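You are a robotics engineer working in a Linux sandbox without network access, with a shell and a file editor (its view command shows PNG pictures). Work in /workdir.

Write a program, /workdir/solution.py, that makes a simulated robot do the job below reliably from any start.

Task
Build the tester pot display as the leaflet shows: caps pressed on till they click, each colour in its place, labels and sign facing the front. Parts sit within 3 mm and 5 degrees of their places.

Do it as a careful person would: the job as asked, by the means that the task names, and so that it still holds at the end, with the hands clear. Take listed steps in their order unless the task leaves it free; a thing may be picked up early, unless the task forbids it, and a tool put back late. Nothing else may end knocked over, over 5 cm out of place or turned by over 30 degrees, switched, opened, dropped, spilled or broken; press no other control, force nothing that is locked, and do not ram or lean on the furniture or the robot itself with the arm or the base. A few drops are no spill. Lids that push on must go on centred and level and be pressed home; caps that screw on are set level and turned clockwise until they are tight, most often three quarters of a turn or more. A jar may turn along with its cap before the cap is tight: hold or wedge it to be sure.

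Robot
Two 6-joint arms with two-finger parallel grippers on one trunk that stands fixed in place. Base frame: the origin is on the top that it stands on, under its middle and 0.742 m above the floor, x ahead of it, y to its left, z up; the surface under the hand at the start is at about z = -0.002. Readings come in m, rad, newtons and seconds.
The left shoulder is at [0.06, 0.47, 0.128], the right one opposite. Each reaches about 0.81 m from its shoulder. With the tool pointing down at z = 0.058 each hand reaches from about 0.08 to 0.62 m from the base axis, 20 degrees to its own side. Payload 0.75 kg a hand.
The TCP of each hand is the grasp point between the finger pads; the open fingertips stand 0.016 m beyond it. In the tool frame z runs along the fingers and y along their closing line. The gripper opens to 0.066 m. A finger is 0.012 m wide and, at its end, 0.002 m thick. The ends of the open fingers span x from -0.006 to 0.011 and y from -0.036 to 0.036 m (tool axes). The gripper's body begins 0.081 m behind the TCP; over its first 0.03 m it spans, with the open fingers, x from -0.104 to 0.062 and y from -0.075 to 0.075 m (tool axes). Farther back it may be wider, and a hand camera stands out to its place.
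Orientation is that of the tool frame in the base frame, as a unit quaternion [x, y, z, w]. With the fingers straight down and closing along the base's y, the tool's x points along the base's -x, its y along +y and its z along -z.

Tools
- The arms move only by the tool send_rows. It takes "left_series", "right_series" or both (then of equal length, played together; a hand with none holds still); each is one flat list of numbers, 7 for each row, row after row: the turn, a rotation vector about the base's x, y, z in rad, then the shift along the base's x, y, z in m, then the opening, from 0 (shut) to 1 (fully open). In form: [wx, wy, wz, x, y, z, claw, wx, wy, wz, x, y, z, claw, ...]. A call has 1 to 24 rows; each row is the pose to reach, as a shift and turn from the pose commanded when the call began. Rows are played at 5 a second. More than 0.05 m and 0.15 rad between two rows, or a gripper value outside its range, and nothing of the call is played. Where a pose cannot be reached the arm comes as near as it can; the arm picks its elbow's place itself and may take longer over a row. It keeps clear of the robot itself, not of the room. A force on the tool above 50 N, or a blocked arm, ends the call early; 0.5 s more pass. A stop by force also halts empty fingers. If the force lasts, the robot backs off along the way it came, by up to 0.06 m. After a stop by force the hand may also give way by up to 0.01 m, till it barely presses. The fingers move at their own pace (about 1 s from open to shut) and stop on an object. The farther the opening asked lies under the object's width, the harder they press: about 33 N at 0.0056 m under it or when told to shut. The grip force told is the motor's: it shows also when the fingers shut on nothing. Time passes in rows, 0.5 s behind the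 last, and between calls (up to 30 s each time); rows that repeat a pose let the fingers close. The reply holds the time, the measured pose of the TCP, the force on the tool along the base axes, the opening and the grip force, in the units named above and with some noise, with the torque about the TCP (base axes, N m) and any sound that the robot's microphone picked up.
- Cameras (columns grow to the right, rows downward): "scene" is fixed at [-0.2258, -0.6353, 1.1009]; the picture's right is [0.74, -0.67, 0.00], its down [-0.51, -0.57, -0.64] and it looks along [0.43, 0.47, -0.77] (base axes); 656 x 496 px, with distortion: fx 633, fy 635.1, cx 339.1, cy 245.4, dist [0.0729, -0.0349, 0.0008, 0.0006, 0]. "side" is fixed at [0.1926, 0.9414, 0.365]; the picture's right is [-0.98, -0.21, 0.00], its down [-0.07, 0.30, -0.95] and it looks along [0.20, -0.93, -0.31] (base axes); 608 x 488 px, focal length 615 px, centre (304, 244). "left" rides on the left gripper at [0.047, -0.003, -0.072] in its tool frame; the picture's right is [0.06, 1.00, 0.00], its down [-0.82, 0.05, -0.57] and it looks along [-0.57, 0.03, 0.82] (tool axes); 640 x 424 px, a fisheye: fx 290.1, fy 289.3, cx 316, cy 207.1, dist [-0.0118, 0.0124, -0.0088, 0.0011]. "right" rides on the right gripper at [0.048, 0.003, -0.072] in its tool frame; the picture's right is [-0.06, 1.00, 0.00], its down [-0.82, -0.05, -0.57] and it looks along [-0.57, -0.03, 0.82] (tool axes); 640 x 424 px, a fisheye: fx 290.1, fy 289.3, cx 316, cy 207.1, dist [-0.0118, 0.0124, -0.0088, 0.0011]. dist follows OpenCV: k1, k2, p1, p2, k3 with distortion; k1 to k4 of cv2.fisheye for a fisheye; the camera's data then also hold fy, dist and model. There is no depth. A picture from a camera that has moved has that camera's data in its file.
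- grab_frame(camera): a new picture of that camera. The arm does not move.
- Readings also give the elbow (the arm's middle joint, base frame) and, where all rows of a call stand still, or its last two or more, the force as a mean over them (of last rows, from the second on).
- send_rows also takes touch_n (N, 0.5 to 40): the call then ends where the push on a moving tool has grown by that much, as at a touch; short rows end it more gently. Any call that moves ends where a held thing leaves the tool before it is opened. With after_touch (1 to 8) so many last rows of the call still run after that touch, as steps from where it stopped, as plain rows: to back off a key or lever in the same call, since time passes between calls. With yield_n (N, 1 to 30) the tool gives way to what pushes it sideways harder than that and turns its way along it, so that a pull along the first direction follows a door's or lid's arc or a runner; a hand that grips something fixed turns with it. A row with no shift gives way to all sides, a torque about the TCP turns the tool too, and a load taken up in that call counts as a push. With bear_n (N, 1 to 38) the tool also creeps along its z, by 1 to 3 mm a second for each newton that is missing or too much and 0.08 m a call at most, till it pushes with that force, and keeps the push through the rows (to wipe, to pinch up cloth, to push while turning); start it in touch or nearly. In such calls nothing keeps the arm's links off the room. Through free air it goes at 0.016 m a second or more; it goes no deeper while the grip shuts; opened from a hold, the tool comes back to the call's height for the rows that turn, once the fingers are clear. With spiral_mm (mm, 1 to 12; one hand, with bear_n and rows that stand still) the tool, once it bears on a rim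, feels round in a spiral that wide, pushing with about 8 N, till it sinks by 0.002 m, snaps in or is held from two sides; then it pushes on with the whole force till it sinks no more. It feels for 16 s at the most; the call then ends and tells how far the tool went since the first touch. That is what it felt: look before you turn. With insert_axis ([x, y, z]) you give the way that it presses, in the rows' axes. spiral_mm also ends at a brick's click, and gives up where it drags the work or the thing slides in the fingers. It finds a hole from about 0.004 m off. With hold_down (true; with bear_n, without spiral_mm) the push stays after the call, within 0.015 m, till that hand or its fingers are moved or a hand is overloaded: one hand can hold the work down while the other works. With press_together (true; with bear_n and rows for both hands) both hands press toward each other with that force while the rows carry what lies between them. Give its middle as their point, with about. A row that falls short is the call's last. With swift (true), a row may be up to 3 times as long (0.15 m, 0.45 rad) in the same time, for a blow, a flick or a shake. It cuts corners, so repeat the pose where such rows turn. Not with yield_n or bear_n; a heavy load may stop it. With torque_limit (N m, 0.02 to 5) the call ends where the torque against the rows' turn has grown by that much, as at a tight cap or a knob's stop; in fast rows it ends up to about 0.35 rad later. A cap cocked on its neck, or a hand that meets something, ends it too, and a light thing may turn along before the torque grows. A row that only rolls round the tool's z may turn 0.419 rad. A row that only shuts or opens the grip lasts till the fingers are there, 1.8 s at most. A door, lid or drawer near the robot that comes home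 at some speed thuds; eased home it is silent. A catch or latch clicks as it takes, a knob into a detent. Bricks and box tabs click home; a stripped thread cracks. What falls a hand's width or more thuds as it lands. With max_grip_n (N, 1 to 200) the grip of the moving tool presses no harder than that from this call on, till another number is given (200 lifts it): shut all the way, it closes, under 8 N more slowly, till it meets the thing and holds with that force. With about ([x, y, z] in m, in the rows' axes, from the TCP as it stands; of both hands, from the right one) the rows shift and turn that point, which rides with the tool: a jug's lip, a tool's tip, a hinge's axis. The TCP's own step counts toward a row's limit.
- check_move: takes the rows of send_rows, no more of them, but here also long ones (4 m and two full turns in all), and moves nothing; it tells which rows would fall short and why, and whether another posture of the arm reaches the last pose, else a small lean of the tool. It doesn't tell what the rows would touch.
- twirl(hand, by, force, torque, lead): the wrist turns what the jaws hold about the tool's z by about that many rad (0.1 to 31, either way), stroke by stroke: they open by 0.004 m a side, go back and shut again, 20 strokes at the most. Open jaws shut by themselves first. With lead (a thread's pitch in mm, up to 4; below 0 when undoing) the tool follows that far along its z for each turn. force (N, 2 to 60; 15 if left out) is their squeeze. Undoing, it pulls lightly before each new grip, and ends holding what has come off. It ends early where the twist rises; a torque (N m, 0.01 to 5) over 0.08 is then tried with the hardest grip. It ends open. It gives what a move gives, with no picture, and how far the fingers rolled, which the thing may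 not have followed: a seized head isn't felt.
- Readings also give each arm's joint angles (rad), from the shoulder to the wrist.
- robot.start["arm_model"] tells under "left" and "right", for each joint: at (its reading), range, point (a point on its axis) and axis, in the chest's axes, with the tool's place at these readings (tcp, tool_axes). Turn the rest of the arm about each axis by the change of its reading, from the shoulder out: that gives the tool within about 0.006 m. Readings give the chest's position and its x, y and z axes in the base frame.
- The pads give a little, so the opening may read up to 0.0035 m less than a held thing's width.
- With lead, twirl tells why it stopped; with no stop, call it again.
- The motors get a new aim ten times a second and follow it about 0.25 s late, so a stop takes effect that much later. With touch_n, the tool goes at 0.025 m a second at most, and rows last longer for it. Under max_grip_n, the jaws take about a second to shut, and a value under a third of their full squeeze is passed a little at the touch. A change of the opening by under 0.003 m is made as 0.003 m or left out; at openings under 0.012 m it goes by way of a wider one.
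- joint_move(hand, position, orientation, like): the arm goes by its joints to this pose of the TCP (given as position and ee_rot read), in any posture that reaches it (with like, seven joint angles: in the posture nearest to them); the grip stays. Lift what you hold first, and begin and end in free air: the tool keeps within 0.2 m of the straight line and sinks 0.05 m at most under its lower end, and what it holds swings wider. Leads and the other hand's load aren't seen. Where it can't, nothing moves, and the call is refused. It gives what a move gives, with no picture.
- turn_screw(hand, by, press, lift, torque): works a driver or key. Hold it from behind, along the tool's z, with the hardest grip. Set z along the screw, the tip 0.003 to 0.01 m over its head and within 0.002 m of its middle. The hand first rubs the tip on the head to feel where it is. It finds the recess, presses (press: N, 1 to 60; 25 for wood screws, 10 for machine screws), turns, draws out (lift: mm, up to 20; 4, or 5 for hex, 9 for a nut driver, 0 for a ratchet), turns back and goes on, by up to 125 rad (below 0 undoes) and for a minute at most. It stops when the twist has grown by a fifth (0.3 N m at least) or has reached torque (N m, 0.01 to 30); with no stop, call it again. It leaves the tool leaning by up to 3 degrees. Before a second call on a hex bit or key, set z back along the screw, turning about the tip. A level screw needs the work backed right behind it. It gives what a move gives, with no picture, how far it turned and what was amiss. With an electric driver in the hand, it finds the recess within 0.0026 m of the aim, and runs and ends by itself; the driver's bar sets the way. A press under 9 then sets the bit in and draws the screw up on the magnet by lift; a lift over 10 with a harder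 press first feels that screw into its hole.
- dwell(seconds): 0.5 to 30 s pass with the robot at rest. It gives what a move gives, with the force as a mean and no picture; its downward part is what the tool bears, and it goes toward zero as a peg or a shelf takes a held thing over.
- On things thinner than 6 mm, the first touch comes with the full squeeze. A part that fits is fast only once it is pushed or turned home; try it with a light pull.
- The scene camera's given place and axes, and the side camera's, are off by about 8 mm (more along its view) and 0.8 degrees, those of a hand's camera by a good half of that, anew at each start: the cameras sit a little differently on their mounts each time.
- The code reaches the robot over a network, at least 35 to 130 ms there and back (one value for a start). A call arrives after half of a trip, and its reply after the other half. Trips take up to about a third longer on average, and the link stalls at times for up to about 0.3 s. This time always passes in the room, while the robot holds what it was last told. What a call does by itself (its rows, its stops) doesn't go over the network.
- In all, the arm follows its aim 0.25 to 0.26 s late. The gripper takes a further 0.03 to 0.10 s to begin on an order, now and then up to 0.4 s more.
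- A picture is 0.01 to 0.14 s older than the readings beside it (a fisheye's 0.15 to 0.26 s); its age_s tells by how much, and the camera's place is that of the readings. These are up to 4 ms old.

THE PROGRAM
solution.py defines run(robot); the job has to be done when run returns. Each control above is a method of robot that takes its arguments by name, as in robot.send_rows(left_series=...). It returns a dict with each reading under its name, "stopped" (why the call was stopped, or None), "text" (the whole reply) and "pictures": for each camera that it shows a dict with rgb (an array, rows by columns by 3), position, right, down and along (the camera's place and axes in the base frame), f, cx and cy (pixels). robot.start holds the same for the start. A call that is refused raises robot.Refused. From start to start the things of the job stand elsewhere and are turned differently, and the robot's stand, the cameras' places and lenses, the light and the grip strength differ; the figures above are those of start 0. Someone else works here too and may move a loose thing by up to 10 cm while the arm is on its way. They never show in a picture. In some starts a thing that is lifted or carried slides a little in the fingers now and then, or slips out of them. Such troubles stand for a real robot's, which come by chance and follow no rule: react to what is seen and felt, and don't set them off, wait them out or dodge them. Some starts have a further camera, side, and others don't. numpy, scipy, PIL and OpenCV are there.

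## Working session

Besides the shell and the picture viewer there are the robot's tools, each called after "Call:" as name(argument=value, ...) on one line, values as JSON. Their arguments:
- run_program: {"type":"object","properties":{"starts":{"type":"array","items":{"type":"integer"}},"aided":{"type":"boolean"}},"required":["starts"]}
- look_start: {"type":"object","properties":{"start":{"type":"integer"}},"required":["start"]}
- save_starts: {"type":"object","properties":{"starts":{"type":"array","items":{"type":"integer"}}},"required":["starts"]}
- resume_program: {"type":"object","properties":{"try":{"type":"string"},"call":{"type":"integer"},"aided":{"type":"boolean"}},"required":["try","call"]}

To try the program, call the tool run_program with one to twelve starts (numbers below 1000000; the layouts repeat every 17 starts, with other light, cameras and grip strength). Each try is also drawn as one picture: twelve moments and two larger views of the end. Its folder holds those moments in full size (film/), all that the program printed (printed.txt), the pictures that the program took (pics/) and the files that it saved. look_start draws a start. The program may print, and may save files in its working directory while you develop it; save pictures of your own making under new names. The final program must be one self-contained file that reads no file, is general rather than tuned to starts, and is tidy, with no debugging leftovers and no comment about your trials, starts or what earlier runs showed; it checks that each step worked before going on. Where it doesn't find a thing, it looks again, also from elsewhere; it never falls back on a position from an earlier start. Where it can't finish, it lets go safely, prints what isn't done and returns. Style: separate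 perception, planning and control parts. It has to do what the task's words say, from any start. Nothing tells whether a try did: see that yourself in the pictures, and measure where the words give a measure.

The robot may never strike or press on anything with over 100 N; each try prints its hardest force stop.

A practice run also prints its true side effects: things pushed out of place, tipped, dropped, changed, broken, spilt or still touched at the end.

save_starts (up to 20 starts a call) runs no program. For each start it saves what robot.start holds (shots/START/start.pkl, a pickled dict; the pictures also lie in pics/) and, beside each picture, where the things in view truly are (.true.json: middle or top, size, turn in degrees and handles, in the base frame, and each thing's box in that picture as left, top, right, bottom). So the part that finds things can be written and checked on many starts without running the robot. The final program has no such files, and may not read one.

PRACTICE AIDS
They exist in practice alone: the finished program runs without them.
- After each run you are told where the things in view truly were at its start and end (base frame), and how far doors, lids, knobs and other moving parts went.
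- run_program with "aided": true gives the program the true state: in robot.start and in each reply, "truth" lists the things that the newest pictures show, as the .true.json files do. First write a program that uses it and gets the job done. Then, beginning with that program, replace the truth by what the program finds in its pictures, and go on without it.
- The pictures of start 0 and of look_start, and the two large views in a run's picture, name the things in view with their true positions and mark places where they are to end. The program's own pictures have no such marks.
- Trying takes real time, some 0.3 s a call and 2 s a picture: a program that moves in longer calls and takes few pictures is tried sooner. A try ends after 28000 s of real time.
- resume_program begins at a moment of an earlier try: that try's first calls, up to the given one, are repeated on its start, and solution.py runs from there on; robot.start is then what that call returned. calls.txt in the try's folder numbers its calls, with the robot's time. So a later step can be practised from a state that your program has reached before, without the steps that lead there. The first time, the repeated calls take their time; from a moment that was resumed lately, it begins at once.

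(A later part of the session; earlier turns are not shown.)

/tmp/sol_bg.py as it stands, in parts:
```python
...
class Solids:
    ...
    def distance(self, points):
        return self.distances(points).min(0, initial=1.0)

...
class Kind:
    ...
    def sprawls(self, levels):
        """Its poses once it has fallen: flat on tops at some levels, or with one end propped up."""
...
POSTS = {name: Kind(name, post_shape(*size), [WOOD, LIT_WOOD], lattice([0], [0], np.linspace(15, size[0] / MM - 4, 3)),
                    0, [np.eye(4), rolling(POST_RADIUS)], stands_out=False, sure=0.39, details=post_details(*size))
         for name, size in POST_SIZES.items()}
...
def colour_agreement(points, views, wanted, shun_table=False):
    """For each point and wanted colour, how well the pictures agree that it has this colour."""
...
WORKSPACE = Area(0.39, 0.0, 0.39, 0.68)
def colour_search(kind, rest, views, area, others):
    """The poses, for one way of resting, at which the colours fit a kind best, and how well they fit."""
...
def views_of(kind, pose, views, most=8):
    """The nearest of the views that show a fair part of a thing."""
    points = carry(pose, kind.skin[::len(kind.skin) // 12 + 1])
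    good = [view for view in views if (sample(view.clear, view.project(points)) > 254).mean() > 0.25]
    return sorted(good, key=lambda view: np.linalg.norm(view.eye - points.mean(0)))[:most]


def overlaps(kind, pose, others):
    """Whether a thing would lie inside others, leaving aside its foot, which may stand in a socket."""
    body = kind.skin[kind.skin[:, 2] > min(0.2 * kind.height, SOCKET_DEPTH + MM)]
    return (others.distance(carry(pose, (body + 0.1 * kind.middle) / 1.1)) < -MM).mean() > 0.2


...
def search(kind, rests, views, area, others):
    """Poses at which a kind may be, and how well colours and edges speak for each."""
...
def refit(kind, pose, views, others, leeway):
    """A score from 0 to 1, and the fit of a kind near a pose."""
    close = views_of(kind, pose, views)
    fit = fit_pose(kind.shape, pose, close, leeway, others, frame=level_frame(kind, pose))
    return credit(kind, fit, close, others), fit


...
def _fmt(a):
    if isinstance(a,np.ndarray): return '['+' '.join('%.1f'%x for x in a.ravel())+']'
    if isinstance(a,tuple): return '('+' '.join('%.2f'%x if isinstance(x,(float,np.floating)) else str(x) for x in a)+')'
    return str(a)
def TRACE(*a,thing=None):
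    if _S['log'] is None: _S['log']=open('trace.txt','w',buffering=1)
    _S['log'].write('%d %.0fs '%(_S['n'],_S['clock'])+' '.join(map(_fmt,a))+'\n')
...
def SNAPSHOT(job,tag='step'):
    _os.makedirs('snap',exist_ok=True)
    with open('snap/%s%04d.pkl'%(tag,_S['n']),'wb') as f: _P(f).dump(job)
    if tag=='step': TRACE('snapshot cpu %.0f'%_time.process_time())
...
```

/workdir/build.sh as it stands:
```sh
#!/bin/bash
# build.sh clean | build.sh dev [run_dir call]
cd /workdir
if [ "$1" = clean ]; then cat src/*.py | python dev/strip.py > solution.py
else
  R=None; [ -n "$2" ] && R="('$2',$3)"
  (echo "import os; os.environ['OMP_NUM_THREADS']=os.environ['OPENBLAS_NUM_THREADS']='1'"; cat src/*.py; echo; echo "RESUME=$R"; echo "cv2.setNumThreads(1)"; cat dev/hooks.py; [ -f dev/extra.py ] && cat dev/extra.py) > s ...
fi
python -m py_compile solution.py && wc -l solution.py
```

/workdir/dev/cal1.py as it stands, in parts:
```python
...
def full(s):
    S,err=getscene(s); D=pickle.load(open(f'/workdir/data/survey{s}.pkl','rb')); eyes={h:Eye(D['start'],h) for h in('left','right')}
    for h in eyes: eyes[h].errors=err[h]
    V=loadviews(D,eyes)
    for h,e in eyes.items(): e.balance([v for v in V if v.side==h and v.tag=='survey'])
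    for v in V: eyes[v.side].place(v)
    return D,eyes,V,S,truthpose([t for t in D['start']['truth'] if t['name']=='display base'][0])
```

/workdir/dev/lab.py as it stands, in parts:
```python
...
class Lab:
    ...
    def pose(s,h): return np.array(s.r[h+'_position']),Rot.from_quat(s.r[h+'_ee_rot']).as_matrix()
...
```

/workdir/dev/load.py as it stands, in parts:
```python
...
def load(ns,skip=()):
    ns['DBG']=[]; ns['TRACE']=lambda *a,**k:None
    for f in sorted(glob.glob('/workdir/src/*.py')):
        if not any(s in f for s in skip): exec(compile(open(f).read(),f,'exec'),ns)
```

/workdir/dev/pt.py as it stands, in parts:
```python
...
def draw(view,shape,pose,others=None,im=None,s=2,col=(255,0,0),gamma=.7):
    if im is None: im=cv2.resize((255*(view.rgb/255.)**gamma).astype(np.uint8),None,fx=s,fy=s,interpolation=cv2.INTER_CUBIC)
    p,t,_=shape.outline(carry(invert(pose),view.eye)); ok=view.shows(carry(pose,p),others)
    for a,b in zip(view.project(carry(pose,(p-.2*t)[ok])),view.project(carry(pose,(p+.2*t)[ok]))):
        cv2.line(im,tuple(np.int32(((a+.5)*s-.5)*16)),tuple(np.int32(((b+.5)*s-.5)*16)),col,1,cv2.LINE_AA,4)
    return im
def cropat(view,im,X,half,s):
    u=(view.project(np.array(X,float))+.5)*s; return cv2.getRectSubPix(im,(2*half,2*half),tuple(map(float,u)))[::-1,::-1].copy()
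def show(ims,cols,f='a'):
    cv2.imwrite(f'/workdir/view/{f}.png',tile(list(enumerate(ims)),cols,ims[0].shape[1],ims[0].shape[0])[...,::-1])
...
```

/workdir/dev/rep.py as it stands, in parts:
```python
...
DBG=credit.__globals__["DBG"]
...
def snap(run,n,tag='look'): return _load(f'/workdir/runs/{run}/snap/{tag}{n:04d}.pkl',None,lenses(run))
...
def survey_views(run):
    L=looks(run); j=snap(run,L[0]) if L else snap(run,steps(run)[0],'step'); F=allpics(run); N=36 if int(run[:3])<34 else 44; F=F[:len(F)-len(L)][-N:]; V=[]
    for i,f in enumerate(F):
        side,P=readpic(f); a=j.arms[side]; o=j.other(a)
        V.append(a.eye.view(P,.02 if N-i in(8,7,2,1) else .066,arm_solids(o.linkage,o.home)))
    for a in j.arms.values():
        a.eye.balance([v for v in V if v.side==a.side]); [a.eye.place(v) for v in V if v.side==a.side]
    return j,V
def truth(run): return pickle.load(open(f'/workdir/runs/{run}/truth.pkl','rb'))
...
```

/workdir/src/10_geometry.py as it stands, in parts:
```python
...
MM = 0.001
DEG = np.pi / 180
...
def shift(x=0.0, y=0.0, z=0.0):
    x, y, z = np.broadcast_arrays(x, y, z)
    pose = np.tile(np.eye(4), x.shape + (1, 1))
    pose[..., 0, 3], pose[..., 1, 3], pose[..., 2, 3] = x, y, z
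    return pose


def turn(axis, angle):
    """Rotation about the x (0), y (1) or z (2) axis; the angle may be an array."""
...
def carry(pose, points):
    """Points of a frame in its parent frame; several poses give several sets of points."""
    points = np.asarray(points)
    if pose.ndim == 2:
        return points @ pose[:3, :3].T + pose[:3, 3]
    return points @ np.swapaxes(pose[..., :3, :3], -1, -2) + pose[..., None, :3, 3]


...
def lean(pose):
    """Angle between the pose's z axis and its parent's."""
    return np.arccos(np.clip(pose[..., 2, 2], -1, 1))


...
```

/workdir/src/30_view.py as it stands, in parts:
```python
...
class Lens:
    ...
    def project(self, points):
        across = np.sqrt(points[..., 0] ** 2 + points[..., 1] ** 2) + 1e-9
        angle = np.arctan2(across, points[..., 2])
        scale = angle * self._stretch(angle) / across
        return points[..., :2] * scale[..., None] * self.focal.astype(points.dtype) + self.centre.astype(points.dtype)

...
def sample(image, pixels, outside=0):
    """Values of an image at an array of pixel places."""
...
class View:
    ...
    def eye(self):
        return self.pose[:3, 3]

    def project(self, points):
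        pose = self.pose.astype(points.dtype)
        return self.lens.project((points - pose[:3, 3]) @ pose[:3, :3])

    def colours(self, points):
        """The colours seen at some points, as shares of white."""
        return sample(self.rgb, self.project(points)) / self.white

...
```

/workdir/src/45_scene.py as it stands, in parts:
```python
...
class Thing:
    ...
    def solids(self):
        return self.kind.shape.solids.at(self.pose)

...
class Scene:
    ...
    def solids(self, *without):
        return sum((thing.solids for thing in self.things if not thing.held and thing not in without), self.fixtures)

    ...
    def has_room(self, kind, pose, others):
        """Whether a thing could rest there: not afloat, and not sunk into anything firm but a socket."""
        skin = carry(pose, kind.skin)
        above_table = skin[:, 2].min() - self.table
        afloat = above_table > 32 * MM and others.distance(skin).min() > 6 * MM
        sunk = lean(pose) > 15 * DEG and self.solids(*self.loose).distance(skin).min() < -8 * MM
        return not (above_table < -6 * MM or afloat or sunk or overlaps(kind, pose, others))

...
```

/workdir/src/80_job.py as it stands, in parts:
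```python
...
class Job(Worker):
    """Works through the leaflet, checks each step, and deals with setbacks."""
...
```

```bash
cd /workdir && cat > dev/extra.py <<'E'
_init=Job.__init__
def _i(s,r):
    _init(s,r); s.steps=[]; s.reviewed=True
Job.__init__=_i
_ft=Job.follow_traces
def _f(s,thing,views,area,least):
    if area is WORKSPACE and least==0.6: SNAPSHOT(s,'stock'); TRACE('things',*['%s %s'%(t.name,_fmt(t.pose[:3,3]/MM)) for t in s.scene.things])
    return _ft(s,thing,views,area,least)
Job.follow_traces=_f
E
./build.sh dev; cat dev/rep.py dev/lastv.py dev/load.py | cut -c1-220
```

```text
2948 solution.py
"""load look snapshots of a run"""
from pt import *
import json,glob,os
RESUME=None
exec(open('/workdir/dev/hooks.py').read()); TRACE=lambda *a,**k:None
import pt as _pt; _pt._fmt=fmt=_fmt; _pt.UNITS=UNITS
DBG=credit.__globals__["DBG"]
np.set_printoptions(linewidth=200,suppress=True,precision=2,floatmode='maxprec')
_L={}
def allpics(run): return sorted([f for f in glob.glob(f'/workdir/runs/{run}/pics/*.json') if 'true' not in f and ('left' in f or 'right' in f)],key=lambda f:int(os.path.basename(f).split('_')[0]))
def readpic(f):
    P=json.load(open(f)); P['rgb']=cv2.imread(f[:-4]+'png')[...,::-1].copy(); return f.split('_')[-1][:-5],P
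def pic(run,n):
    L=looks(run); return readpic(allpics(run)[L.index(n)-len(L)])
def lenses(run):
    if run not in _L: _L[run]={s:Lens(readpic(([f for f in allpics(run) if s in f] or [f'/workdir/start0/pics/000_{s}.json'])[0])[1]) for s in('left','right')}
    return _L[run]
def snap(run,n,tag='look'): return _load(f'/workdir/runs/{run}/snap/{tag}{n:04d}.pkl',None,lenses(run))
def getlook(run,n,job=None):
    j=snap(run,n); side,P=pic(run,n); a=j.arms[side]; o=j.other(a)
    return j,a,a.eye.view(P,a.gap,arm_solids(o.linkage,o.joints))
def looks(run): return sorted(int(f[-8:-4]) for f in glob.glob(f'/workdir/runs/{run}/snap/look*.pkl'))
def overlay(j,v,things=None,s=2):
    im=None
    for t in things if things is not None else j.scene.things:
        a=[a for a in j.arms.values() if a.held is t]; pose=(v.tool if a[0].side==v.side else a[0].tool)@invert(a[0].hold) if a else t.pose
        im=draw(v,t.shape,pose,j.scene.solids(t),im,s,(255,0,255) if a else (255,0,0))
    return im if im is not None else cv2.resize((255*(v.rgb/255.)**.7).astype(np.uint8),None,fx=s,fy=s)
def steps(run): return sorted(int(f[-8:-4]) for f in glob.glob(f'/workdir/runs/{run}/snap/step*.pkl'))
def survey_views(run):
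    L=looks(run); j=snap(run,L[0]) if L else snap(run,steps(run)[0],'step'); F=allpics(run); N=36 if int(run[:3])<34 else 44; F=F[:len(F)-len(L)][-N:]; V=[]
    for i,f in enumerate(F):
        side,P=readpic(f); a=j.arms[side]; o=j.other(a)
        V.append(a.eye.view(P,.02 if N-i in(8,7,2,1) else .066,arm_solids(o.linkage,o.home)))
    for a in j.arms.values():
        a.eye.balance([v for v in V if v.side==a.side]); [a.eye.place(v) for v in V if v.side==a.side]
    return j,V
def truth(run): return pickle.load(open(f'/workdir/runs/{run}/truth.pkl','rb'))
if __name__=='__main__':
    run=sys.argv[1]; bare=sys.argv[2]=='b'; ns=list(map(int,sys.argv[3:])); ims=[]; s=2 if len(ns)<=1 else 1
    for n in ns:
        j,a,v=getlook(run,n); ims.append(overlay(j,v,[] if bare else None,s)[::-1,::-1].copy())
    show(ims,min(2,len(ims)))
"""lastv.py RUN:k ... : k-th last look of each run with overlay"""
from rep import *
ims=[]
for a in sys.argv[1:]:
    run,k=a.split(':'); n=looks(run)[int(k)] if int(k)<0 else int(k); j,a,v=getlook(run,n); ims.append(overlay(j,v,None,1)[::-1,::-1].copy())
show(ims,3)
"""exec the src parts into one namespace (as the built file would be)"""
import glob
def load(ns,skip=()):
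    ns['DBG']=[]; ns['TRACE']=lambda *a,**k:None
    for f in sorted(glob.glob('/workdir/src/*.py')):
        if not any(s in f for s in skip): exec(compile(open(f).read(),f,'exec'),ns)
```

Call:
run_program(starts=[63,29,80,97], aided=true)

```text
start 63: the program ran to its end; ended at 752 s after 351 calls; force stops 0; side effects: none; picture: runs/043_start63/film.png
truly, at the start (base frame, m): display base middle [0.337, -0.035, 0.008], turned -12.0 degrees; short post middle [0.229, -0.508, 0.034], turned -146.0 degrees; short post middle [0.252, -0.364, 0.015], turned -165.0 degrees; long post middle [0.374, -0.43, 0.066], turned -87.0 degrees; long post middle [0.434, -0.428, 0.066], turned -87.0 degrees; long shelf middle [0.298, -0.236, 0.0], turned -168.0 degrees; short shelf middle [0.315, -0.345, 0.0], turned 3.0 degrees; sign arch middle [0.463, 0.249, 0.043], turned -87.0 degrees; header sign middle [0.595, -0.362, 0.035], turned -83.0 degrees; red tester pot middle [0.303, 0.253, 0.021], turned -75.0 degrees; orange tester pot middle [0.397, 0.34, 0.021], turned -120.0 degrees; yellow tester pot middle [0.17, 0.134, 0.021], turned -91.0 degrees; green tester pot middle [0.317, 0.329, 0.021], turned -87.0 degrees; teal tester pot middle [0.096, 0.29, 0.021], turned -71.0 degrees; blue tester pot middle [0.395, 0.138, 0.021], turned -132.0 degrees; purple tester pot middle [0.191, 0.214, 0.021], turned 90.0 degrees
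truly, at the end (base frame, m): display base middle [0.337, -0.035, 0.008], turned -12.0 degrees; short post middle [0.229, -0.508, 0.034], turned -146.0 degrees; short post middle [0.252, -0.364, 0.015], turned -165.0 degrees; long post middle [0.374, -0.43, 0.066], turned -87.0 degrees; long post middle [0.434, -0.428, 0.066], turned -87.0 degrees; long shelf middle [0.298, -0.236, 0.0], turned -168.0 degrees; short shelf middle [0.315, -0.345, 0.0], turned 3.0 degrees; sign arch middle [0.463, 0.249, 0.043], turned -87.0 degrees; header sign middle [0.595, -0.362, 0.035], turned -83.0 degrees; red tester pot middle [0.303, 0.253, 0.021], turned -75.0 degrees; orange tester pot middle [0.397, 0.34, 0.021], turned -120.0 degrees; yellow tester pot middle [0.17, 0.134, 0.021], turned -91.0 degrees; green tester pot middle [0.317, 0.329, 0.021], turned -87.0 degrees; teal tester pot middle [0.096, 0.29, 0.021], turned -71.0 degrees; blue tester pot middle [0.395, 0.138, 0.021], turned -132.0 degrees; purple tester pot middle [0.191, 0.214, 0.021], turned 90.0 degrees
The display is built.
cpu 250

start 29: the program ran to its end; ended at 312 s after 201 calls; force stops 0; side effects: none; picture: runs/043_start29/film.png
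truly, at the start (base frame, m): display base middle [0.337, -0.035, 0.008], turned -12.0 degrees; short post middle [0.229, -0.508, 0.034], turned -146.0 degrees; short post middle [0.268, -0.393, 0.034], turned -80.0 degrees; long post middle [0.374, -0.43, 0.066], turned -87.0 degrees; long post middle [0.434, -0.428, 0.066], turned -87.0 degrees; long shelf middle [0.298, -0.236, 0.0], turned -168.0 degrees; short shelf middle [0.315, -0.345, 0.0], turned 3.0 degrees; sign arch middle [0.463, 0.249, 0.043], turned -87.0 degrees; header sign middle [0.595, -0.362, 0.035], turned -83.0 degrees; red tester pot middle [0.303, 0.253, 0.021], turned -75.0 degrees; orange tester pot middle [0.397, 0.34, 0.021], turned -120.0 degrees; yellow tester pot middle [0.17, 0.134, 0.021], turned -91.0 degrees; green tester pot middle [0.317, 0.329, 0.021], turned -87.0 degrees; teal tester pot middle [0.096, 0.29, 0.021], turned -71.0 degrees; blue tester pot middle [0.395, 0.138, 0.021], turned -132.0 degrees; purple tester pot middle [0.191, 0.214, 0.021], turned 90.0 degrees
truly, at the end (base frame, m): display base middle [0.337, -0.035, 0.008], turned -12.0 degrees; short post middle [0.229, -0.508, 0.034], turned -146.0 degrees; short post middle [0.268, -0.393, 0.034], turned -80.0 degrees; long post middle [0.374, -0.43, 0.066], turned -87.0 degrees; long post middle [0.434, -0.428, 0.066], turned -87.0 degrees; long shelf middle [0.298, -0.236, 0.0], turned -168.0 degrees; short shelf middle [0.315, -0.345, 0.0], turned 3.0 degrees; sign arch middle [0.463, 0.249, 0.043], turned -87.0 degrees; header sign middle [0.595, -0.362, 0.035], turned -83.0 degrees; red tester pot middle [0.303, 0.253, 0.021], turned -75.0 degrees; orange tester pot middle [0.397, 0.34, 0.021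], turned -120.0 degrees; yellow tester pot middle [0.17, 0.134, 0.021], turned -91.0 degrees; green tester pot middle [0.317, 0.329, 0.021], turned -87.0 degrees; teal tester pot middle [0.096, 0.29, 0.021], turned -71.0 degrees; blue tester pot middle [0.395, 0.138, 0.021], turned -132.0 degrees; purple tester pot middle [0.191, 0.214, 0.021], turned 90.0 degrees
The display is built.
cpu 37

start 80: the program ran to its end; ended at 325 s after 201 calls; force stops 0; side effects: none; picture: runs/043_start80/film.png
truly, at the start (base frame, m): display base middle [0.337, -0.035, 0.008], turned -12.0 degrees; short post middle [0.229, -0.508, 0.034], turned -146.0 degrees; short post middle [0.268, -0.393, 0.034], turned -80.0 degrees; long post middle [0.374, -0.43, 0.066], turned -87.0 degrees; long post middle [0.434, -0.428, 0.066], turned -87.0 degrees; long shelf middle [0.298, -0.236, 0.0], turned -168.0 degrees; short shelf middle [0.315, -0.345, 0.0], turned 3.0 degrees; sign arch middle [0.463, 0.249, 0.043], turned -87.0 degrees; header sign middle [0.595, -0.362, 0.035], turned -83.0 degrees; red tester pot middle [0.303, 0.253, 0.021], turned -75.0 degrees; orange tester pot middle [0.397, 0.34, 0.021], turned -120.0 degrees; yellow tester pot middle [0.17, 0.134, 0.021], turned -91.0 degrees; green tester pot middle [0.317, 0.329, 0.021], turned -87.0 degrees; teal tester pot middle [0.096, 0.29, 0.021], turned -71.0 degrees; blue tester pot middle [0.395, 0.138, 0.021], turned -132.0 degrees; purple tester pot middle [0.191, 0.214, 0.021], turned 90.0 degrees
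truly, at the end (base frame, m): display base middle [0.337, -0.035, 0.008], turned -12.0 degrees; short post middle [0.229, -0.508, 0.034], turned -146.0 degrees; short post middle [0.268, -0.393, 0.034], turned -80.0 degrees; long post middle [0.374, -0.43, 0.066], turned -87.0 degrees; long post middle [0.434, -0.428, 0.066], turned -87.0 degrees; long shelf middle [0.298, -0.236, 0.0], turned -168.0 degrees; short shelf middle [0.315, -0.345, 0.0], turned 3.0 degrees; sign arch middle [0.463, 0.249, 0.043], turned -87.0 degrees; header sign middle [0.595, -0.362, 0.035], turned -83.0 degrees; red tester pot middle [0.303, 0.253, 0.021], turned -75.0 degrees; orange tester pot middle [0.397, 0.34, 0.021], turned -120.0 degrees; yellow tester pot middle [0.17, 0.134, 0.021], turned -91.0 degrees; green tester pot middle [0.317, 0.329, 0.021], turned -87.0 degrees; teal tester pot middle [0.096, 0.29, 0.021], turned -71.0 degrees; blue tester pot middle [0.395, 0.138, 0.021], turned -132.0 degrees; purple tester pot middle [0.191, 0.214, 0.021], turned 90.0 degrees
The display is built.
cpu 37

start 97: the program ran to its end; ended at 311 s after 201 calls; force stops 0; side effects: none; picture: runs/043_start97/film.png
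truly, at the start (base frame, m): display base middle [0.337, -0.035, 0.008], turned -12.0 degrees; short post middle [0.229, -0.508, 0.034], turned -146.0 degrees; short post middle [0.268, -0.393, 0.034], turned -80.0 degrees; long post middle [0.374, -0.43, 0.066], turned -87.0 degrees; long post middle [0.434, -0.428, 0.066], turned -87.0 degrees; long shelf middle [0.298, -0.236, 0.0], turned -168.0 degrees; short shelf middle [0.315, -0.345, 0.0], turned 3.0 degrees; sign arch middle [0.463, 0.249, 0.043], turned -87.0 degrees; header sign middle [0.595, -0.362, 0.035], turned -83.0 degrees; red tester pot middle [0.303, 0.253, 0.021], turned -75.0 degrees; orange tester pot middle [0.397, 0.34, 0.021], turned -120.0 degrees; yellow tester pot middle [0.17, 0.134, 0.021], turned -91.0 degrees; green tester pot middle [0.317, 0.329, 0.021], turned -87.0 degrees; teal tester pot middle [0.096, 0.29, 0.021], turned -71.0 degrees; blue tester pot middle [0.395, 0.138, 0.021], turned -132.0 degrees; purple tester pot middle [0.191, 0.214, 0.021], turned 90.0 degrees
truly, at the end (base frame, m): display base middle [0.337, -0.035, 0.008], turned -12.0 degrees; short post middle [0.229, -0.508, 0.034], turned -146.0 degrees; short post middle [0.268, -0.393, 0.034], turned -80.0 degrees; long post middle [0.374, -0.43, 0.066], turned -87.0 degrees; long post middle [0.434, -0.428, 0.066], turned -87.0 degrees; long shelf middle [0.298, -0.236, 0.0], turned -168.0 degrees; short shelf middle [0.315, -0.345, 0.0], turned 3.0 degrees; sign arch middle [0.463, 0.249, 0.043], turned -87.0 degrees; header sign middle [0.595, -0.362, 0.035], turned -83.0 degrees; red tester pot middle [0.303, 0.253, 0.021], turned -75.0 degrees; orange tester pot middle [0.397, 0.34, 0.021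], turned -120.0 degrees; yellow tester pot middle [0.17, 0.134, 0.021], turned -91.0 degrees; green tester pot middle [0.317, 0.329, 0.021], turned -87.0 degrees; teal tester pot middle [0.096, 0.29, 0.021], turned -71.0 degrees; blue tester pot middle [0.395, 0.138, 0.021], turned -132.0 degrees; purple tester pot middle [0.191, 0.214, 0.021], turned 90.0 degrees
The display is built.
cpu 37
```

```bash
cd /workdir && grep -v "    >" runs/043_start63/trace.txt | cut -c1-900 | head -30; ls shots | sort -n | tr '\n' ' '; cat dev/pt.py | cut -c1-200; grep -n "def post_shape" -B2 -A22 src/25_kit.py
```

```text
201 328s stock ['short post'] []
201 328s things base [340.5 -35.7 -5.8] leaflet [552.8 -39.4 -1.2] cup [362.6 -553.8 -5.2] cup [444.7 -589.6 -4.6] cup [361.2 -638.0 -5.8] yellow [173.1 133.6 -5.9] orange [400.4 339.1 -5.7] red [306.1 252.4 -6.0] teal [98.1 289.2 -6.5] blue [398.3 138.1 -6.1] pink [404.1 265.7 -5.8] purple [194.4 213.9 -6.0] grey [264.9 158.8 -6.2] green [320.2 328.1 -6.0] long shelf [300.7 -237.7 -5.6] short shelf [318.5 -346.1 -5.2] arch [466.6 248.8 1.9] sign [599.3 -363.6 -1.4] rack [347.5 -433.2 -5.9] long post [377.5 -432.0 -0.9] long post [437.3 -429.2 -0.8] cap [465.2 -219.5 -5.7] cap [493.1 -286.5 -5.9] short post [232.4 -509.0 -5.7]
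201 328s   traces short post 0.18 [453.7 -412.2 12.9] 6 0.13 [420.2 617.1 -7.3] 34 0.10 [402.0 619.5 -4.3] 1
214 378s   traces short post 0.25 [369.7 -424.8 17.9] 8 0.17 [333.6 -307.9 2.4] 90 0.15 [125.1 -587.8 -2.8] 10
226 402s   traces short post 0.16 [343.4 -370.6 27.2] 113 0.14 [378.1 -410.7 -5.4] 0 0.13 [339.2 -377.3 28.5] 88
239 428s   traces short post 0.23 [312.6 -213.5 21.8] 106 0.20 [383.3 -171.7 1.1] 67 0.15 [350.3 -408.7 -5.2] 0
254 460s   traces short post 0.11 [353.3 95.5 -5.8] 0 0.11 [295.9 97.0 -0.9] 55 0.10 [363.8 192.3 11.4] 93
269 495s   traces short post 0.23 [75.0 345.6 27.1] 87 0.22 [281.1 287.0 1.5] 87 0.17 [16.6 343.6 30.4] 94
284 535s   traces short post 0.21 [193.8 632.3 38.4] 127 0.21 [193.9 632.0 38.7] 127 0.16 [407.9 610.3 2.7] 70
299 570s   traces short post 0.23 [397.8 -636.5 4.2] 3 0.15 [516.8 -612.5 -8.1] 3 0.13 [514.0 -611.0 -6.8] 0
311 600s   traces short post 0.15 [486.3 -51.9 20.4] 108 0.15 [489.2 -68.4 17.8] 107 0.14 [455.4 -422.8 -7.7] 0
325 640s   traces short post 0.19 [443.8 177.9 -6.3] 0 0.12 [563.0 -92.0 -2.4] 1 0.11 [317.6 148.6 44.9] 132
337 679s   traces short post 0.19 [473.1 157.6 2.1] 3 0.14 [468.9 159.0 -8.1] 0 0.12 [545.6 159.2 -5.9] 1
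349 716s   traces short post 0.22 [463.1 478.1 3.5] 74 0.14 [458.1 594.6 7.7] 69 0.14 [482.1 322.3 -4.7] 0
349 716s   traces short post 0.12 [326.4 -641.7 -7.8] 0 0.12 [395.3 -420.8 18.9] 4 0.10 [336.3 -605.1 6.3] 18
0 1 2 3 4 5 6 7 8 9 10 11 12 13 14 15 16 """dev helpers for perception"""
import sys,pickle,time; sys.path.insert(0,'/workdir/dev')
from load import load; load(globals())
from scipy.spatial import cKDTree
from mont import tile
np.set_printoptions(linewidth=200,suppress=True,precision=2)
def campose(P):
    u,_,vt=np.linalg.svd(np.array([P['right'],P['down'],P['along']],float).T); return make_pose(u@vt,P['position'])
def rtool(r,h): return make_pose(Rotation.from_quat(r[h+'_ee_rot']).as_matrix(),r[h+'_position'])
def rd(P,h): return P['r'][h] if h in P['r'] else P['r']
def draw(view,shape,pose,others=None,im=None,s=2,col=(255,0,0),gamma=.7):
    if im is None: im=cv2.resize((255*(view.rgb/255.)**gamma).astype(np.uint8),None,fx=s,fy=s,interpolation=cv2.INTER_CUBIC)
    p,t,_=shape.outline(carry(invert(pose),view.eye)); ok=view.shows(carry(pose,p),others)
    for a,b in zip(view.project(carry(pose,(p-.2*t)[ok])),view.project(carry(pose,(p+.2*t)[ok]))):
        cv2.line(im,tuple(np.int32(((a+.5)*s-.5)*16)),tuple(np.int32(((b+.5)*s-.5)*16)),col,1,cv2.LINE_AA,4)
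    return im
def cropat(view,im,X,half,s):
    u=(view.project(np.array(X,float))+.5)*s; return cv2.getRectSubPix(im,(2*half,2*half),tuple(map(float,u)))[::-1,::-1].copy()
def show(ims,cols,f='a'):
    cv2.imwrite(f'/workdir/view/{f}.png',tile(list(enumerate(ims)),cols,ims[0].shape[1],ims[0].shape[0])[...,::-1])
def bundle(make,par,items,poses,leeway,reaches=(6,4,3,2,2,2),wob=freedom(.4,.4,.4,.1,.1,.1),psig=2e-3,fixed=()):
    """items: (pose index, view[,extra args for make]); adjusts shape parameters, poses and per-view wobble"""
    keys=[k for k in par if k not in fixed]; n=len(keys); par=dict(par); p0=dict(par); poses=list(poses); W=np.zeros((len(items),6)); T=np.zeros((len(poses),6))
    N=n+6*len(poses)+6*len(items)
    for reach in reaches:
        rows=[]
        for j,(i,v,*a) in enumerate(items):
            sh=make(par,*a); P=poses[i]@from_twist(T[i]+W[j]); e=EdgeEvidence(sh,P,v,None,reach)
            if len(e.weights)<4: continue
            eye=carry(invert(P),v.eye); pts,pcs,_=sh.outline(eye); ok=v.shows(carry(P,pts)); pts=pts[ok]; pcs=unit(pcs[ok])
            J=np.zeros((len(pts),N))
            for c,k in enumerate(keys):
                q=make({**par,k:par[k]+5e-5},*a).outline(eye)[0]; d,ix=cKDTree(q).query(pts); D=q[ix]-pts; D-=pcs*(D*pcs).sum(1,keepdims=True)
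                J[:,c]=np.where(np.linalg.norm(D,axis=1)<1.6e-4,(D*e.jacobian[:,:3]).sum(1)/5e-5,0)
            J[:,n+6*i:n+6*i+6]=e.jacobian; o=n+6*len(poses)+6*j; J[:,o:o+6]=e.jacobian; rows.append((e,J))
        sig=np.r_[np.full(n,psig),np.tile(leeway,len(poses)),np.tile(wob,len(items))]; cur=np.r_[[par[k]-p0[k] for k in keys],T.ravel(),W.ravel()]
        x=np.zeros(N)
        for sp in np.geomspace(reach,max(.4*reach,1.),5):
            H=np.diag(1/sig**2); b=-(cur+x)/sig**2; res=[]
            for e,J in rows:
                e.jacobian=J; m,t=e.match(x,sp); w=t/max(.5*sp,.7)**2; H=H+(J.T*w)@J; b=b+(J.T*w)@m; res+=list(m[t>.05])
            x=x+np.linalg.solve(H,b)
        for c,k in enumerate(keys): par[k]+=x[c]
        T+=x[n:n+6*len(poses)].reshape(-1,6); W+=x[n+6*len(poses):].reshape(-1,6)
    sd=np.sqrt(np.diag(np.linalg.inv(H)))
    print(' '.join(f'{k}={par[k]*1000:.2f}({sd[c]*1000:.2f})' for c,k in enumerate(keys)),'med %.2f'%np.median(np.abs(res)))
    return par,[poses[i]@from_twist(T[i]+W[j]) for j,(i,*_) in enumerate(items)],T
def mmdeg(t): return np.r_[t[:3]*1000,np.degrees(t[3:])]
50-
51-
52:def post_shape(shoulder, height):
53-    shape = Shape(spacing=3 * MM)
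54-    shape.add_drum(POST_RADIUS, 0, shoulder, rims=(1,))
55-    shape.circle(POST_RADIUS - 0.2 * MM, 1.5 * MM, face=-1)
56-    shape.add_drum(PEG_RADIUS, shoulder, height - 1.5 * MM, rims=())
57-    shape.circle(3.6 * MM, height)
58-    shape.solids += drum(3.6 * MM, shoulder, height)
59-    return shape
60-
61-
62-def post_details(shoulder, height):
63-    """Any wooden bar has sides like a post's; only a post has the peg and the rims as well."""
64-    peg, rims = post_shape(shoulder, height), post_shape(shoulder, height)
65-    peg.edges, peg.flanks, rims.flanks = peg.edges[:0], peg.flanks[peg.flanks[:, 2] > shoulder], rims.flanks[:0]
66-    return peg, rims
67-
68-
69-def cap_shape():
70-    shape = Shape(tone=-1, spacing=2 * MM)
71-    shape.add_drum(CAP_RADIUS, 0, 16 * MM)
72-    shape.circle(6 * MM, CAP_HEIGHT)
73-    shape.circle(PEG_RADIUS, 0, face=-1, sunk=True)
74-    shape.solids += drum(6 * MM, 0, CAP_HEIGHT)
```

Call:
save_starts(starts=[1000,1001,1002,1003,1004,1005,1006,1007,1008,1009,1010,1011,1012,1013,1014,1015,1016,1017,1018,1019])

```text
shots/1000: start.pkl, pics/000_scene.true.json, pics/000_right.true.json, pics/000_left.true.json, pics/000_side.true.json
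shots/1001: start.pkl, pics/000_scene.true.json, pics/000_right.true.json, pics/000_left.true.json, pics/000_side.true.json
shots/1002: start.pkl, pics/000_scene.true.json, pics/000_right.true.json, pics/000_left.true.json, pics/000_side.true.json
shots/1003: start.pkl, pics/000_scene.true.json, pics/000_right.true.json, pics/000_left.true.json, pics/000_side.true.json
shots/1004: start.pkl, pics/000_scene.true.json, pics/000_right.true.json, pics/000_left.true.json, pics/000_side.true.json
shots/1005: start.pkl, pics/000_scene.true.json, pics/000_right.true.json, pics/000_left.true.json, pics/000_side.true.json
shots/1006: start.pkl, pics/000_scene.true.json, pics/000_right.true.json, pics/000_left.true.json, pics/000_side.true.json
shots/1007: start.pkl, pics/000_scene.true.json, pics/000_right.true.json, pics/000_left.true.json, pics/000_side.true.json
shots/1008: start.pkl, pics/000_scene.true.json, pics/000_right.true.json, pics/000_left.true.json, pics/000_side.true.json
shots/1009: start.pkl, pics/000_scene.true.json, pics/000_right.true.json, pics/000_left.true.json, pics/000_side.true.json
shots/1010: start.pkl, pics/000_scene.true.json, pics/000_right.true.json, pics/000_left.true.json, pics/000_side.true.json
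shots/1011: start.pkl, pics/000_scene.true.json, pics/000_right.true.json, pics/000_left.true.json, pics/000_side.true.json
shots/1012: start.pkl, pics/000_scene.true.json, pics/000_right.true.json, pics/000_left.true.json, pics/000_side.true.json
shots/1013: start.pkl, pics/000_scene.true.json, pics/000_right.true.json, pics/000_left.true.json, pics/000_side.true.json
shots/1014: start.pkl, pics/000_scene.true.json, pics/000_right.true.json, pics/000_left.true.json, pics/000_side.true.json
shots/1015: start.pkl, pics/000_scene.true.json, pics/000_right.true.json, pics/000_left.true.json, pics/000_side.true.json
shots/1016: start.pkl, pics/000_scene.true.json, pics/000_right.true.json, pics/000_left.true.json, pics/000_side.true.json
shots/1017: start.pkl, pics/000_scene.true.json, pics/000_right.true.json, pics/000_left.true.json, pics/000_side.true.json
shots/1018: start.pkl, pics/000_scene.true.json, pics/000_right.true.json, pics/000_left.true.json, pics/000_side.true.json
shots/1019: start.pkl, pics/000_scene.true.json, pics/000_right.true.json, pics/000_left.true.json, pics/000_side.true.json
```

```bash
cd /workdir/dev && cat > t16.py <<'E'
from rep import *
run='043_start63'
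j,V=survey_views(run); j=snap(run,201,'stock'); sc=j.scene; k=POSTS['short post']
print([t for t in truth(run)[0] if t['name']=='short post']); print([t for t in truth('035_start12')[0] if t['name']=='short post'])
O=sc.solids()
best=[]
for yaw in np.arange(0,360,15):
  for ln in (71,90):
    p=shift(.255,-.365,.015)@turn(2,yaw*DEG)@turn(1,ln*DEG)@shift(*-k.middle)
    s,f=refit(k,p,V,O,sc.LYING); best.append((s,f,yaw,ln,DBG[-1]))
best.sort(key=lambda e:-e[0])
for s,f,yaw,ln,d in best[:3]: print(s,yaw,ln,f.pose[:3,3]/MM,lean(f.pose)/DEG,fmt(d),sc.has_room(k,f.pose,O))
P=best[0][1].pose; pickle.dump(P,open('/tmp/P63.pkl','wb'))
skin=carry(P,k.skin); print('sunk',sc.solids(*sc.loose).distance(skin).min()/MM,'overlaps',overlaps(k,P,O))
print('hue',colour_agreement(carry(P,k.probes),V,k.colours).max(1),colour_agreement(carry(P,k.probes),V,k.colours,True).max(1),'dist',O.distance(carry(P,k.probes))/MM, 'z',(carry(P,k.probes)[:,2]-sc.table)/MM)
rests=shift(z=sc.table)@k.sprawls([0,11*MM])
for r in rests:
    t=time.time(); ps,ss=search(k,[r],V,WORKSPACE,O); d=np.linalg.norm(carry(ps,k.probes)-carry(P,k.probes),axis=-1).max(1)
    pl,h=colour_search(k,r,V,WORKSPACE,O); d2=np.linalg.norm(carry(pl,k.probes)-carry(P,k.probes),axis=-1).max(1)
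    print('lean %.0f'%(lean(r)/DEG),(carry(r,k.probes)[:,2]-sc.table)/MM,'top %.3f'%ss.max(),'near %.3f'%ss[d<.015].max(initial=0),'mind %.1f'%(d.min()/MM),'colour mind %.1f'%(d2.min()/MM),len(h),'%.2f %.2f'%(h.max(),h.min()))
ims=[cropat(v,draw(v,k.shape,P,O,None,3),carry(P,k.middle),200,3) for v in views_of(k,P,V,6)]
show(ims,3)
E
python t16.py
```

```text
[{'name': 'short post', 'centre': [0.229, -0.508, 0.034], 'size': [0.02, 0.02, 0.077], 'yaw': -146.0, 'tilt': 0, 'foot_top_z': [-0.005, 0.072]}, {'name': 'short post', 'centre': [0.252, -0.364, 0.015], 'size': [0.02, 0.02, 0.077], 'yaw': -165.0, 'tilt': 90, 'foot_top_z': [0.001, 0.029]}]
[{'name': 'short post', 'centre': [0.229, -0.508, 0.034], 'size': [0.02, 0.02, 0.077], 'yaw': -146.0, 'tilt': 0, 'foot_top_z': [-0.005, 0.072]}, {'name': 'short post', 'centre': [0.254, -0.372, 0.016], 'size': [0.02, 0.02, 0.077], 'yaw': -116.0, 'tilt': 71, 'foot_top_z': [-0.008, 0.041]}]
0.6313034963526066 105 90 [ 264.82 -402.99   14.55] 90.64962394980685 (0.79 0.50 0.89 0.42 0.23) True
0.6297052327444767 90 90 [ 264.81 -402.95   14.68] 90.85666251847827 (0.79 0.50 0.89 0.42 0.23) True
0.6281513421905768 105 71 [ 264.84 -403.05   14.41] 90.46026402213721 (0.78 0.51 0.89 0.42 0.24) True
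sunk 8.019634181187437 overlaps False
hue [0.93 0.93 0.83] [0.61 0.64 0.54] dist [16.01  9.36  9.2 ] z [20.16 19.95 19.74]
lean 0 [15.  33.5 52. ] top 0.063 near 0.000 mind 33.1 colour mind 33.1 30000 0.81 0.38
lean 0 [26.  44.5 63. ] top 0.062 near 0.000 mind 74.2 colour mind 43.3 30000 0.82 0.37
lean 90 [10. 10. 10.] top -0.065 near 0.000 mind 317.8 colour mind 178.0 30000 0.82 0.78
lean 90 [21. 21. 21.] top 0.064 near 0.000 mind 307.9 colour mind 163.9 30000 0.82 0.77
lean 126 [38.96 28.18 17.4 ] top 0.095 near 0.000 mind 282.9 colour mind 164.8 30000 0.82 0.77
lean 107 [21.39 16.   10.61] top -0.006 near 0.000 mind 308.9 colour mind 178.6 30000 0.82 0.78
lean 73 [12.89 18.28 23.67] top -0.022 near 0.000 mind 310.3 colour mind 156.7 30000 0.82 0.78
lean 54 [15.48 26.26 37.04] top 0.092 near 0.000 mind 276.9 colour mind 154.3 30000 0.82 0.77
```

View /workdir/view/a.png

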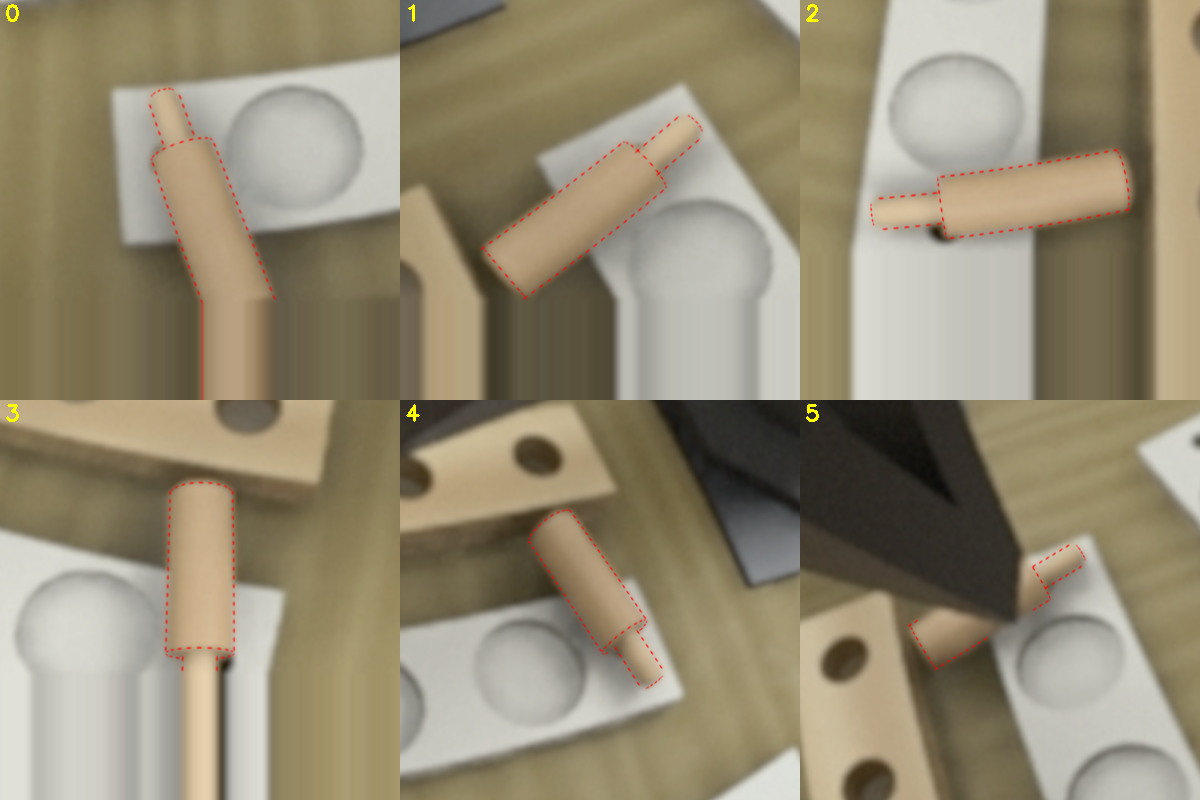

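```bash
cd /workdir && cat > dev/tilts.py <<'E'
import glob,json,collections
for d in sorted(glob.glob('/workdir/shots/*'),key=lambda d:int(d.split('/')[-1])):
    S=set(); n=set()
    for f in glob.glob(d+'/pics/*.true.json'):
        J=json.load(open(f)); J=J if isinstance(J,list) else next(v for v in J.values() if isinstance(v,list))
        for t in J:
            n.add((t['name'],str(t.get('centre'))))
            if t.get('tilt'): S.add((t['name'],t['tilt'],str(t.get('centre'))))
    s=int(d.split('/')[-1])
    if S: print(s,s%17,len(n),S)
E
python dev/tilts.py; grep -n "def edge_scores" -B22 -A26 src/30_view.py
```

```text
12 12 16 {('short post', 71, '[0.254, -0.372, 0.016]')}
210-        grey = (red + green + blue) / 3
211-        xx = yy = xy = 0
212-        for channel in (grey, 1.2 * (red - grey), 1.2 * (green - grey), 1.2 * (blue - grey)):
213-            dx, dy = (cv2.Sobel(channel, cv2.CV_32F, a, b, scale=0.25) for a, b in ((1, 0), (0, 1)))
214-            xx, yy, xy = xx + dx * dx, yy + dy * dy, xy + dx * dy
215-        energy = xx + yy
216-        ridge = energy / (cv2.dilate(energy, np.ones((5, 5))) + 1e-6)
217-        scale = ridge * (view.clear > 0) / (energy + (2.5 + 0.035 * grey) ** 2)
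218-        blurred = cv2.GaussianBlur(cv2.merge([(xx - yy) * scale, 2 * xy * scale]), (0, 0), blur)
219-        view.edge_fields[blur] = np.uint8(np.clip(blurred * max(1.3, 0.8 * blur) * 100 + 128.5, 0, 255))
220-    return view.edge_fields[blur]
221-
222-
223-def edge_agreement(view, blur, start, end):
224-    """How well the picture's edges run along short pieces between pixels, and how much each piece counts."""
225-    dx, dy = np.moveaxis(end - start, -1, 0)
226-    square = dx * dx + dy * dy + 1e-9
227-    value = (sample(edge_field(view, blur), start) - np.float32(128)) / 100
228-    weight = np.minimum(np.sqrt(square), 1.5) * (sample(view.clear, start) > 254)
229-    return weight * (value[..., 0] * (dy * dy - dx * dx) - 2 * value[..., 1] * dx * dy) / square, weight
230-
231-
232:def edge_scores(shape, poses, views, blur, round_thing=False, samples=40):
233-    """How well the edges of a shape agree with the pictures, for many poses at once."""
234-    found, possible = np.zeros(len(poses)), np.zeros(len(poses))
235-    spread = np.r_[shape.edges[:, 0], shape.flanks[:, :3]]
236-    middle = spread.mean(0)
237-    centres, sight = carry(poses, middle[None])[:, 0], 0.5 + np.ptp(spread)
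238-    for view in views:
239-        pixels = view.project(centres)
240-        index = np.flatnonzero((np.abs(pixels - view.lens.centre) < view.lens.centre + 30).all(1)
241-                               & (np.linalg.norm(centres - view.eye, axis=1) < sight))
242-        if not len(index):
243-            continue
244-        placed = poses[index]
245-        eyes = np.einsum("nij,ni->nj", placed[:, :3, :3], view.eye - centres[index])
246-        if round_thing:
247-            placed = placed @ turn(2, np.arctan2(eyes[:, 1], eyes[:, 0]))
248-            eyes = np.c_[np.hypot(eyes[:, 0], eyes[:, 1]), 0 * index, eyes[:, 2]]
249-        groups = np.round(unit(eyes) * 3.5) @ [1, 16, 256]
250-        placed = (invert(view.pose) @ placed).astype(np.float32)
251-        for group in np.unique(groups):
252-            members = np.flatnonzero(groups == group)
253-            points, pieces, _ = shape.outline(middle + np.median(eyes[members], 0))
254-            pick = np.unique(np.linspace(0, len(points) - 1, samples).astype(int))[:len(points)]
255-            ends = np.r_[points[pick], points[pick] + 0.3 * pieces[pick]].astype(np.float32)
256-            for chunk in np.array_split(members, len(members) // 3000 + 1):
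257-                pixels = view.lens.project(carry(placed[chunk], ends))
258-                agreement, weight = edge_agreement(view, blur, *np.split(pixels, 2, axis=1))
```

```bash
cd /workdir/dev && grep -n "def balance" -A22 ../src/30_view.py; cat > t17.py <<'E'
from rep import *
ims=[]
for run in sys.argv[1:]:
    j,V=survey_views(run); sc=j.scene; k=POSTS['short post']
    print(run,[(a.eye.white,a.eye.table) for a in j.arms.values()])
    spots,size=WORKSPACE.spots(4*MM); pts=np.c_[spots,np.full(len(spots),sc.table+.021)]
    tot=np.zeros((len(pts),3)); cnt=np.zeros((len(pts),1))+1e-6
    for v in V:
        near=np.flatnonzero(np.linalg.norm(pts-v.eye,axis=1)<.55); near=near[sample(v.clear,v.project(pts[near]))>254]; tot[near]+=v.colours(pts[near]); cnt[near]+=1
    row=[np.uint8(np.clip(tot/cnt*200,0,255)).reshape(*size,3)]
    for sh in(False,True):
        a=colour_agreement(pts,V,k.colours,sh).max(1).reshape(size); row.append(cv2.applyColorMap(np.uint8(a*255),cv2.COLORMAP_VIRIDIS)[...,::-1])
    ims.append(np.hstack([r[::-1,::-1] for r in row]))
cv2.imwrite('/workdir/view/a.png',cv2.resize(np.vstack(ims),None,fx=1.4,fy=1.4)[...,::-1])
E
python t17.py 043_start63 035_start12 039_start46
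```

```text
043_start63 [(array([198., 183., 179.], dtype=float32), array([0.56, 0.49, 0.33])), (array([192., 190., 178.], dtype=float32), array([0.53, 0.46, 0.34]))]
035_start12 [(array([239., 224., 222.], dtype=float32), array([0.72, 0.64, 0.45])), (array([241., 239., 224.], dtype=float32), array([0.67, 0.58, 0.41]))]
039_start46 [(array([192., 173., 168.], dtype=float32), array([0.62, 0.51, 0.36])), (array([209., 200., 200.], dtype=float32), array([0.62, 0.52, 0.39]))]
```

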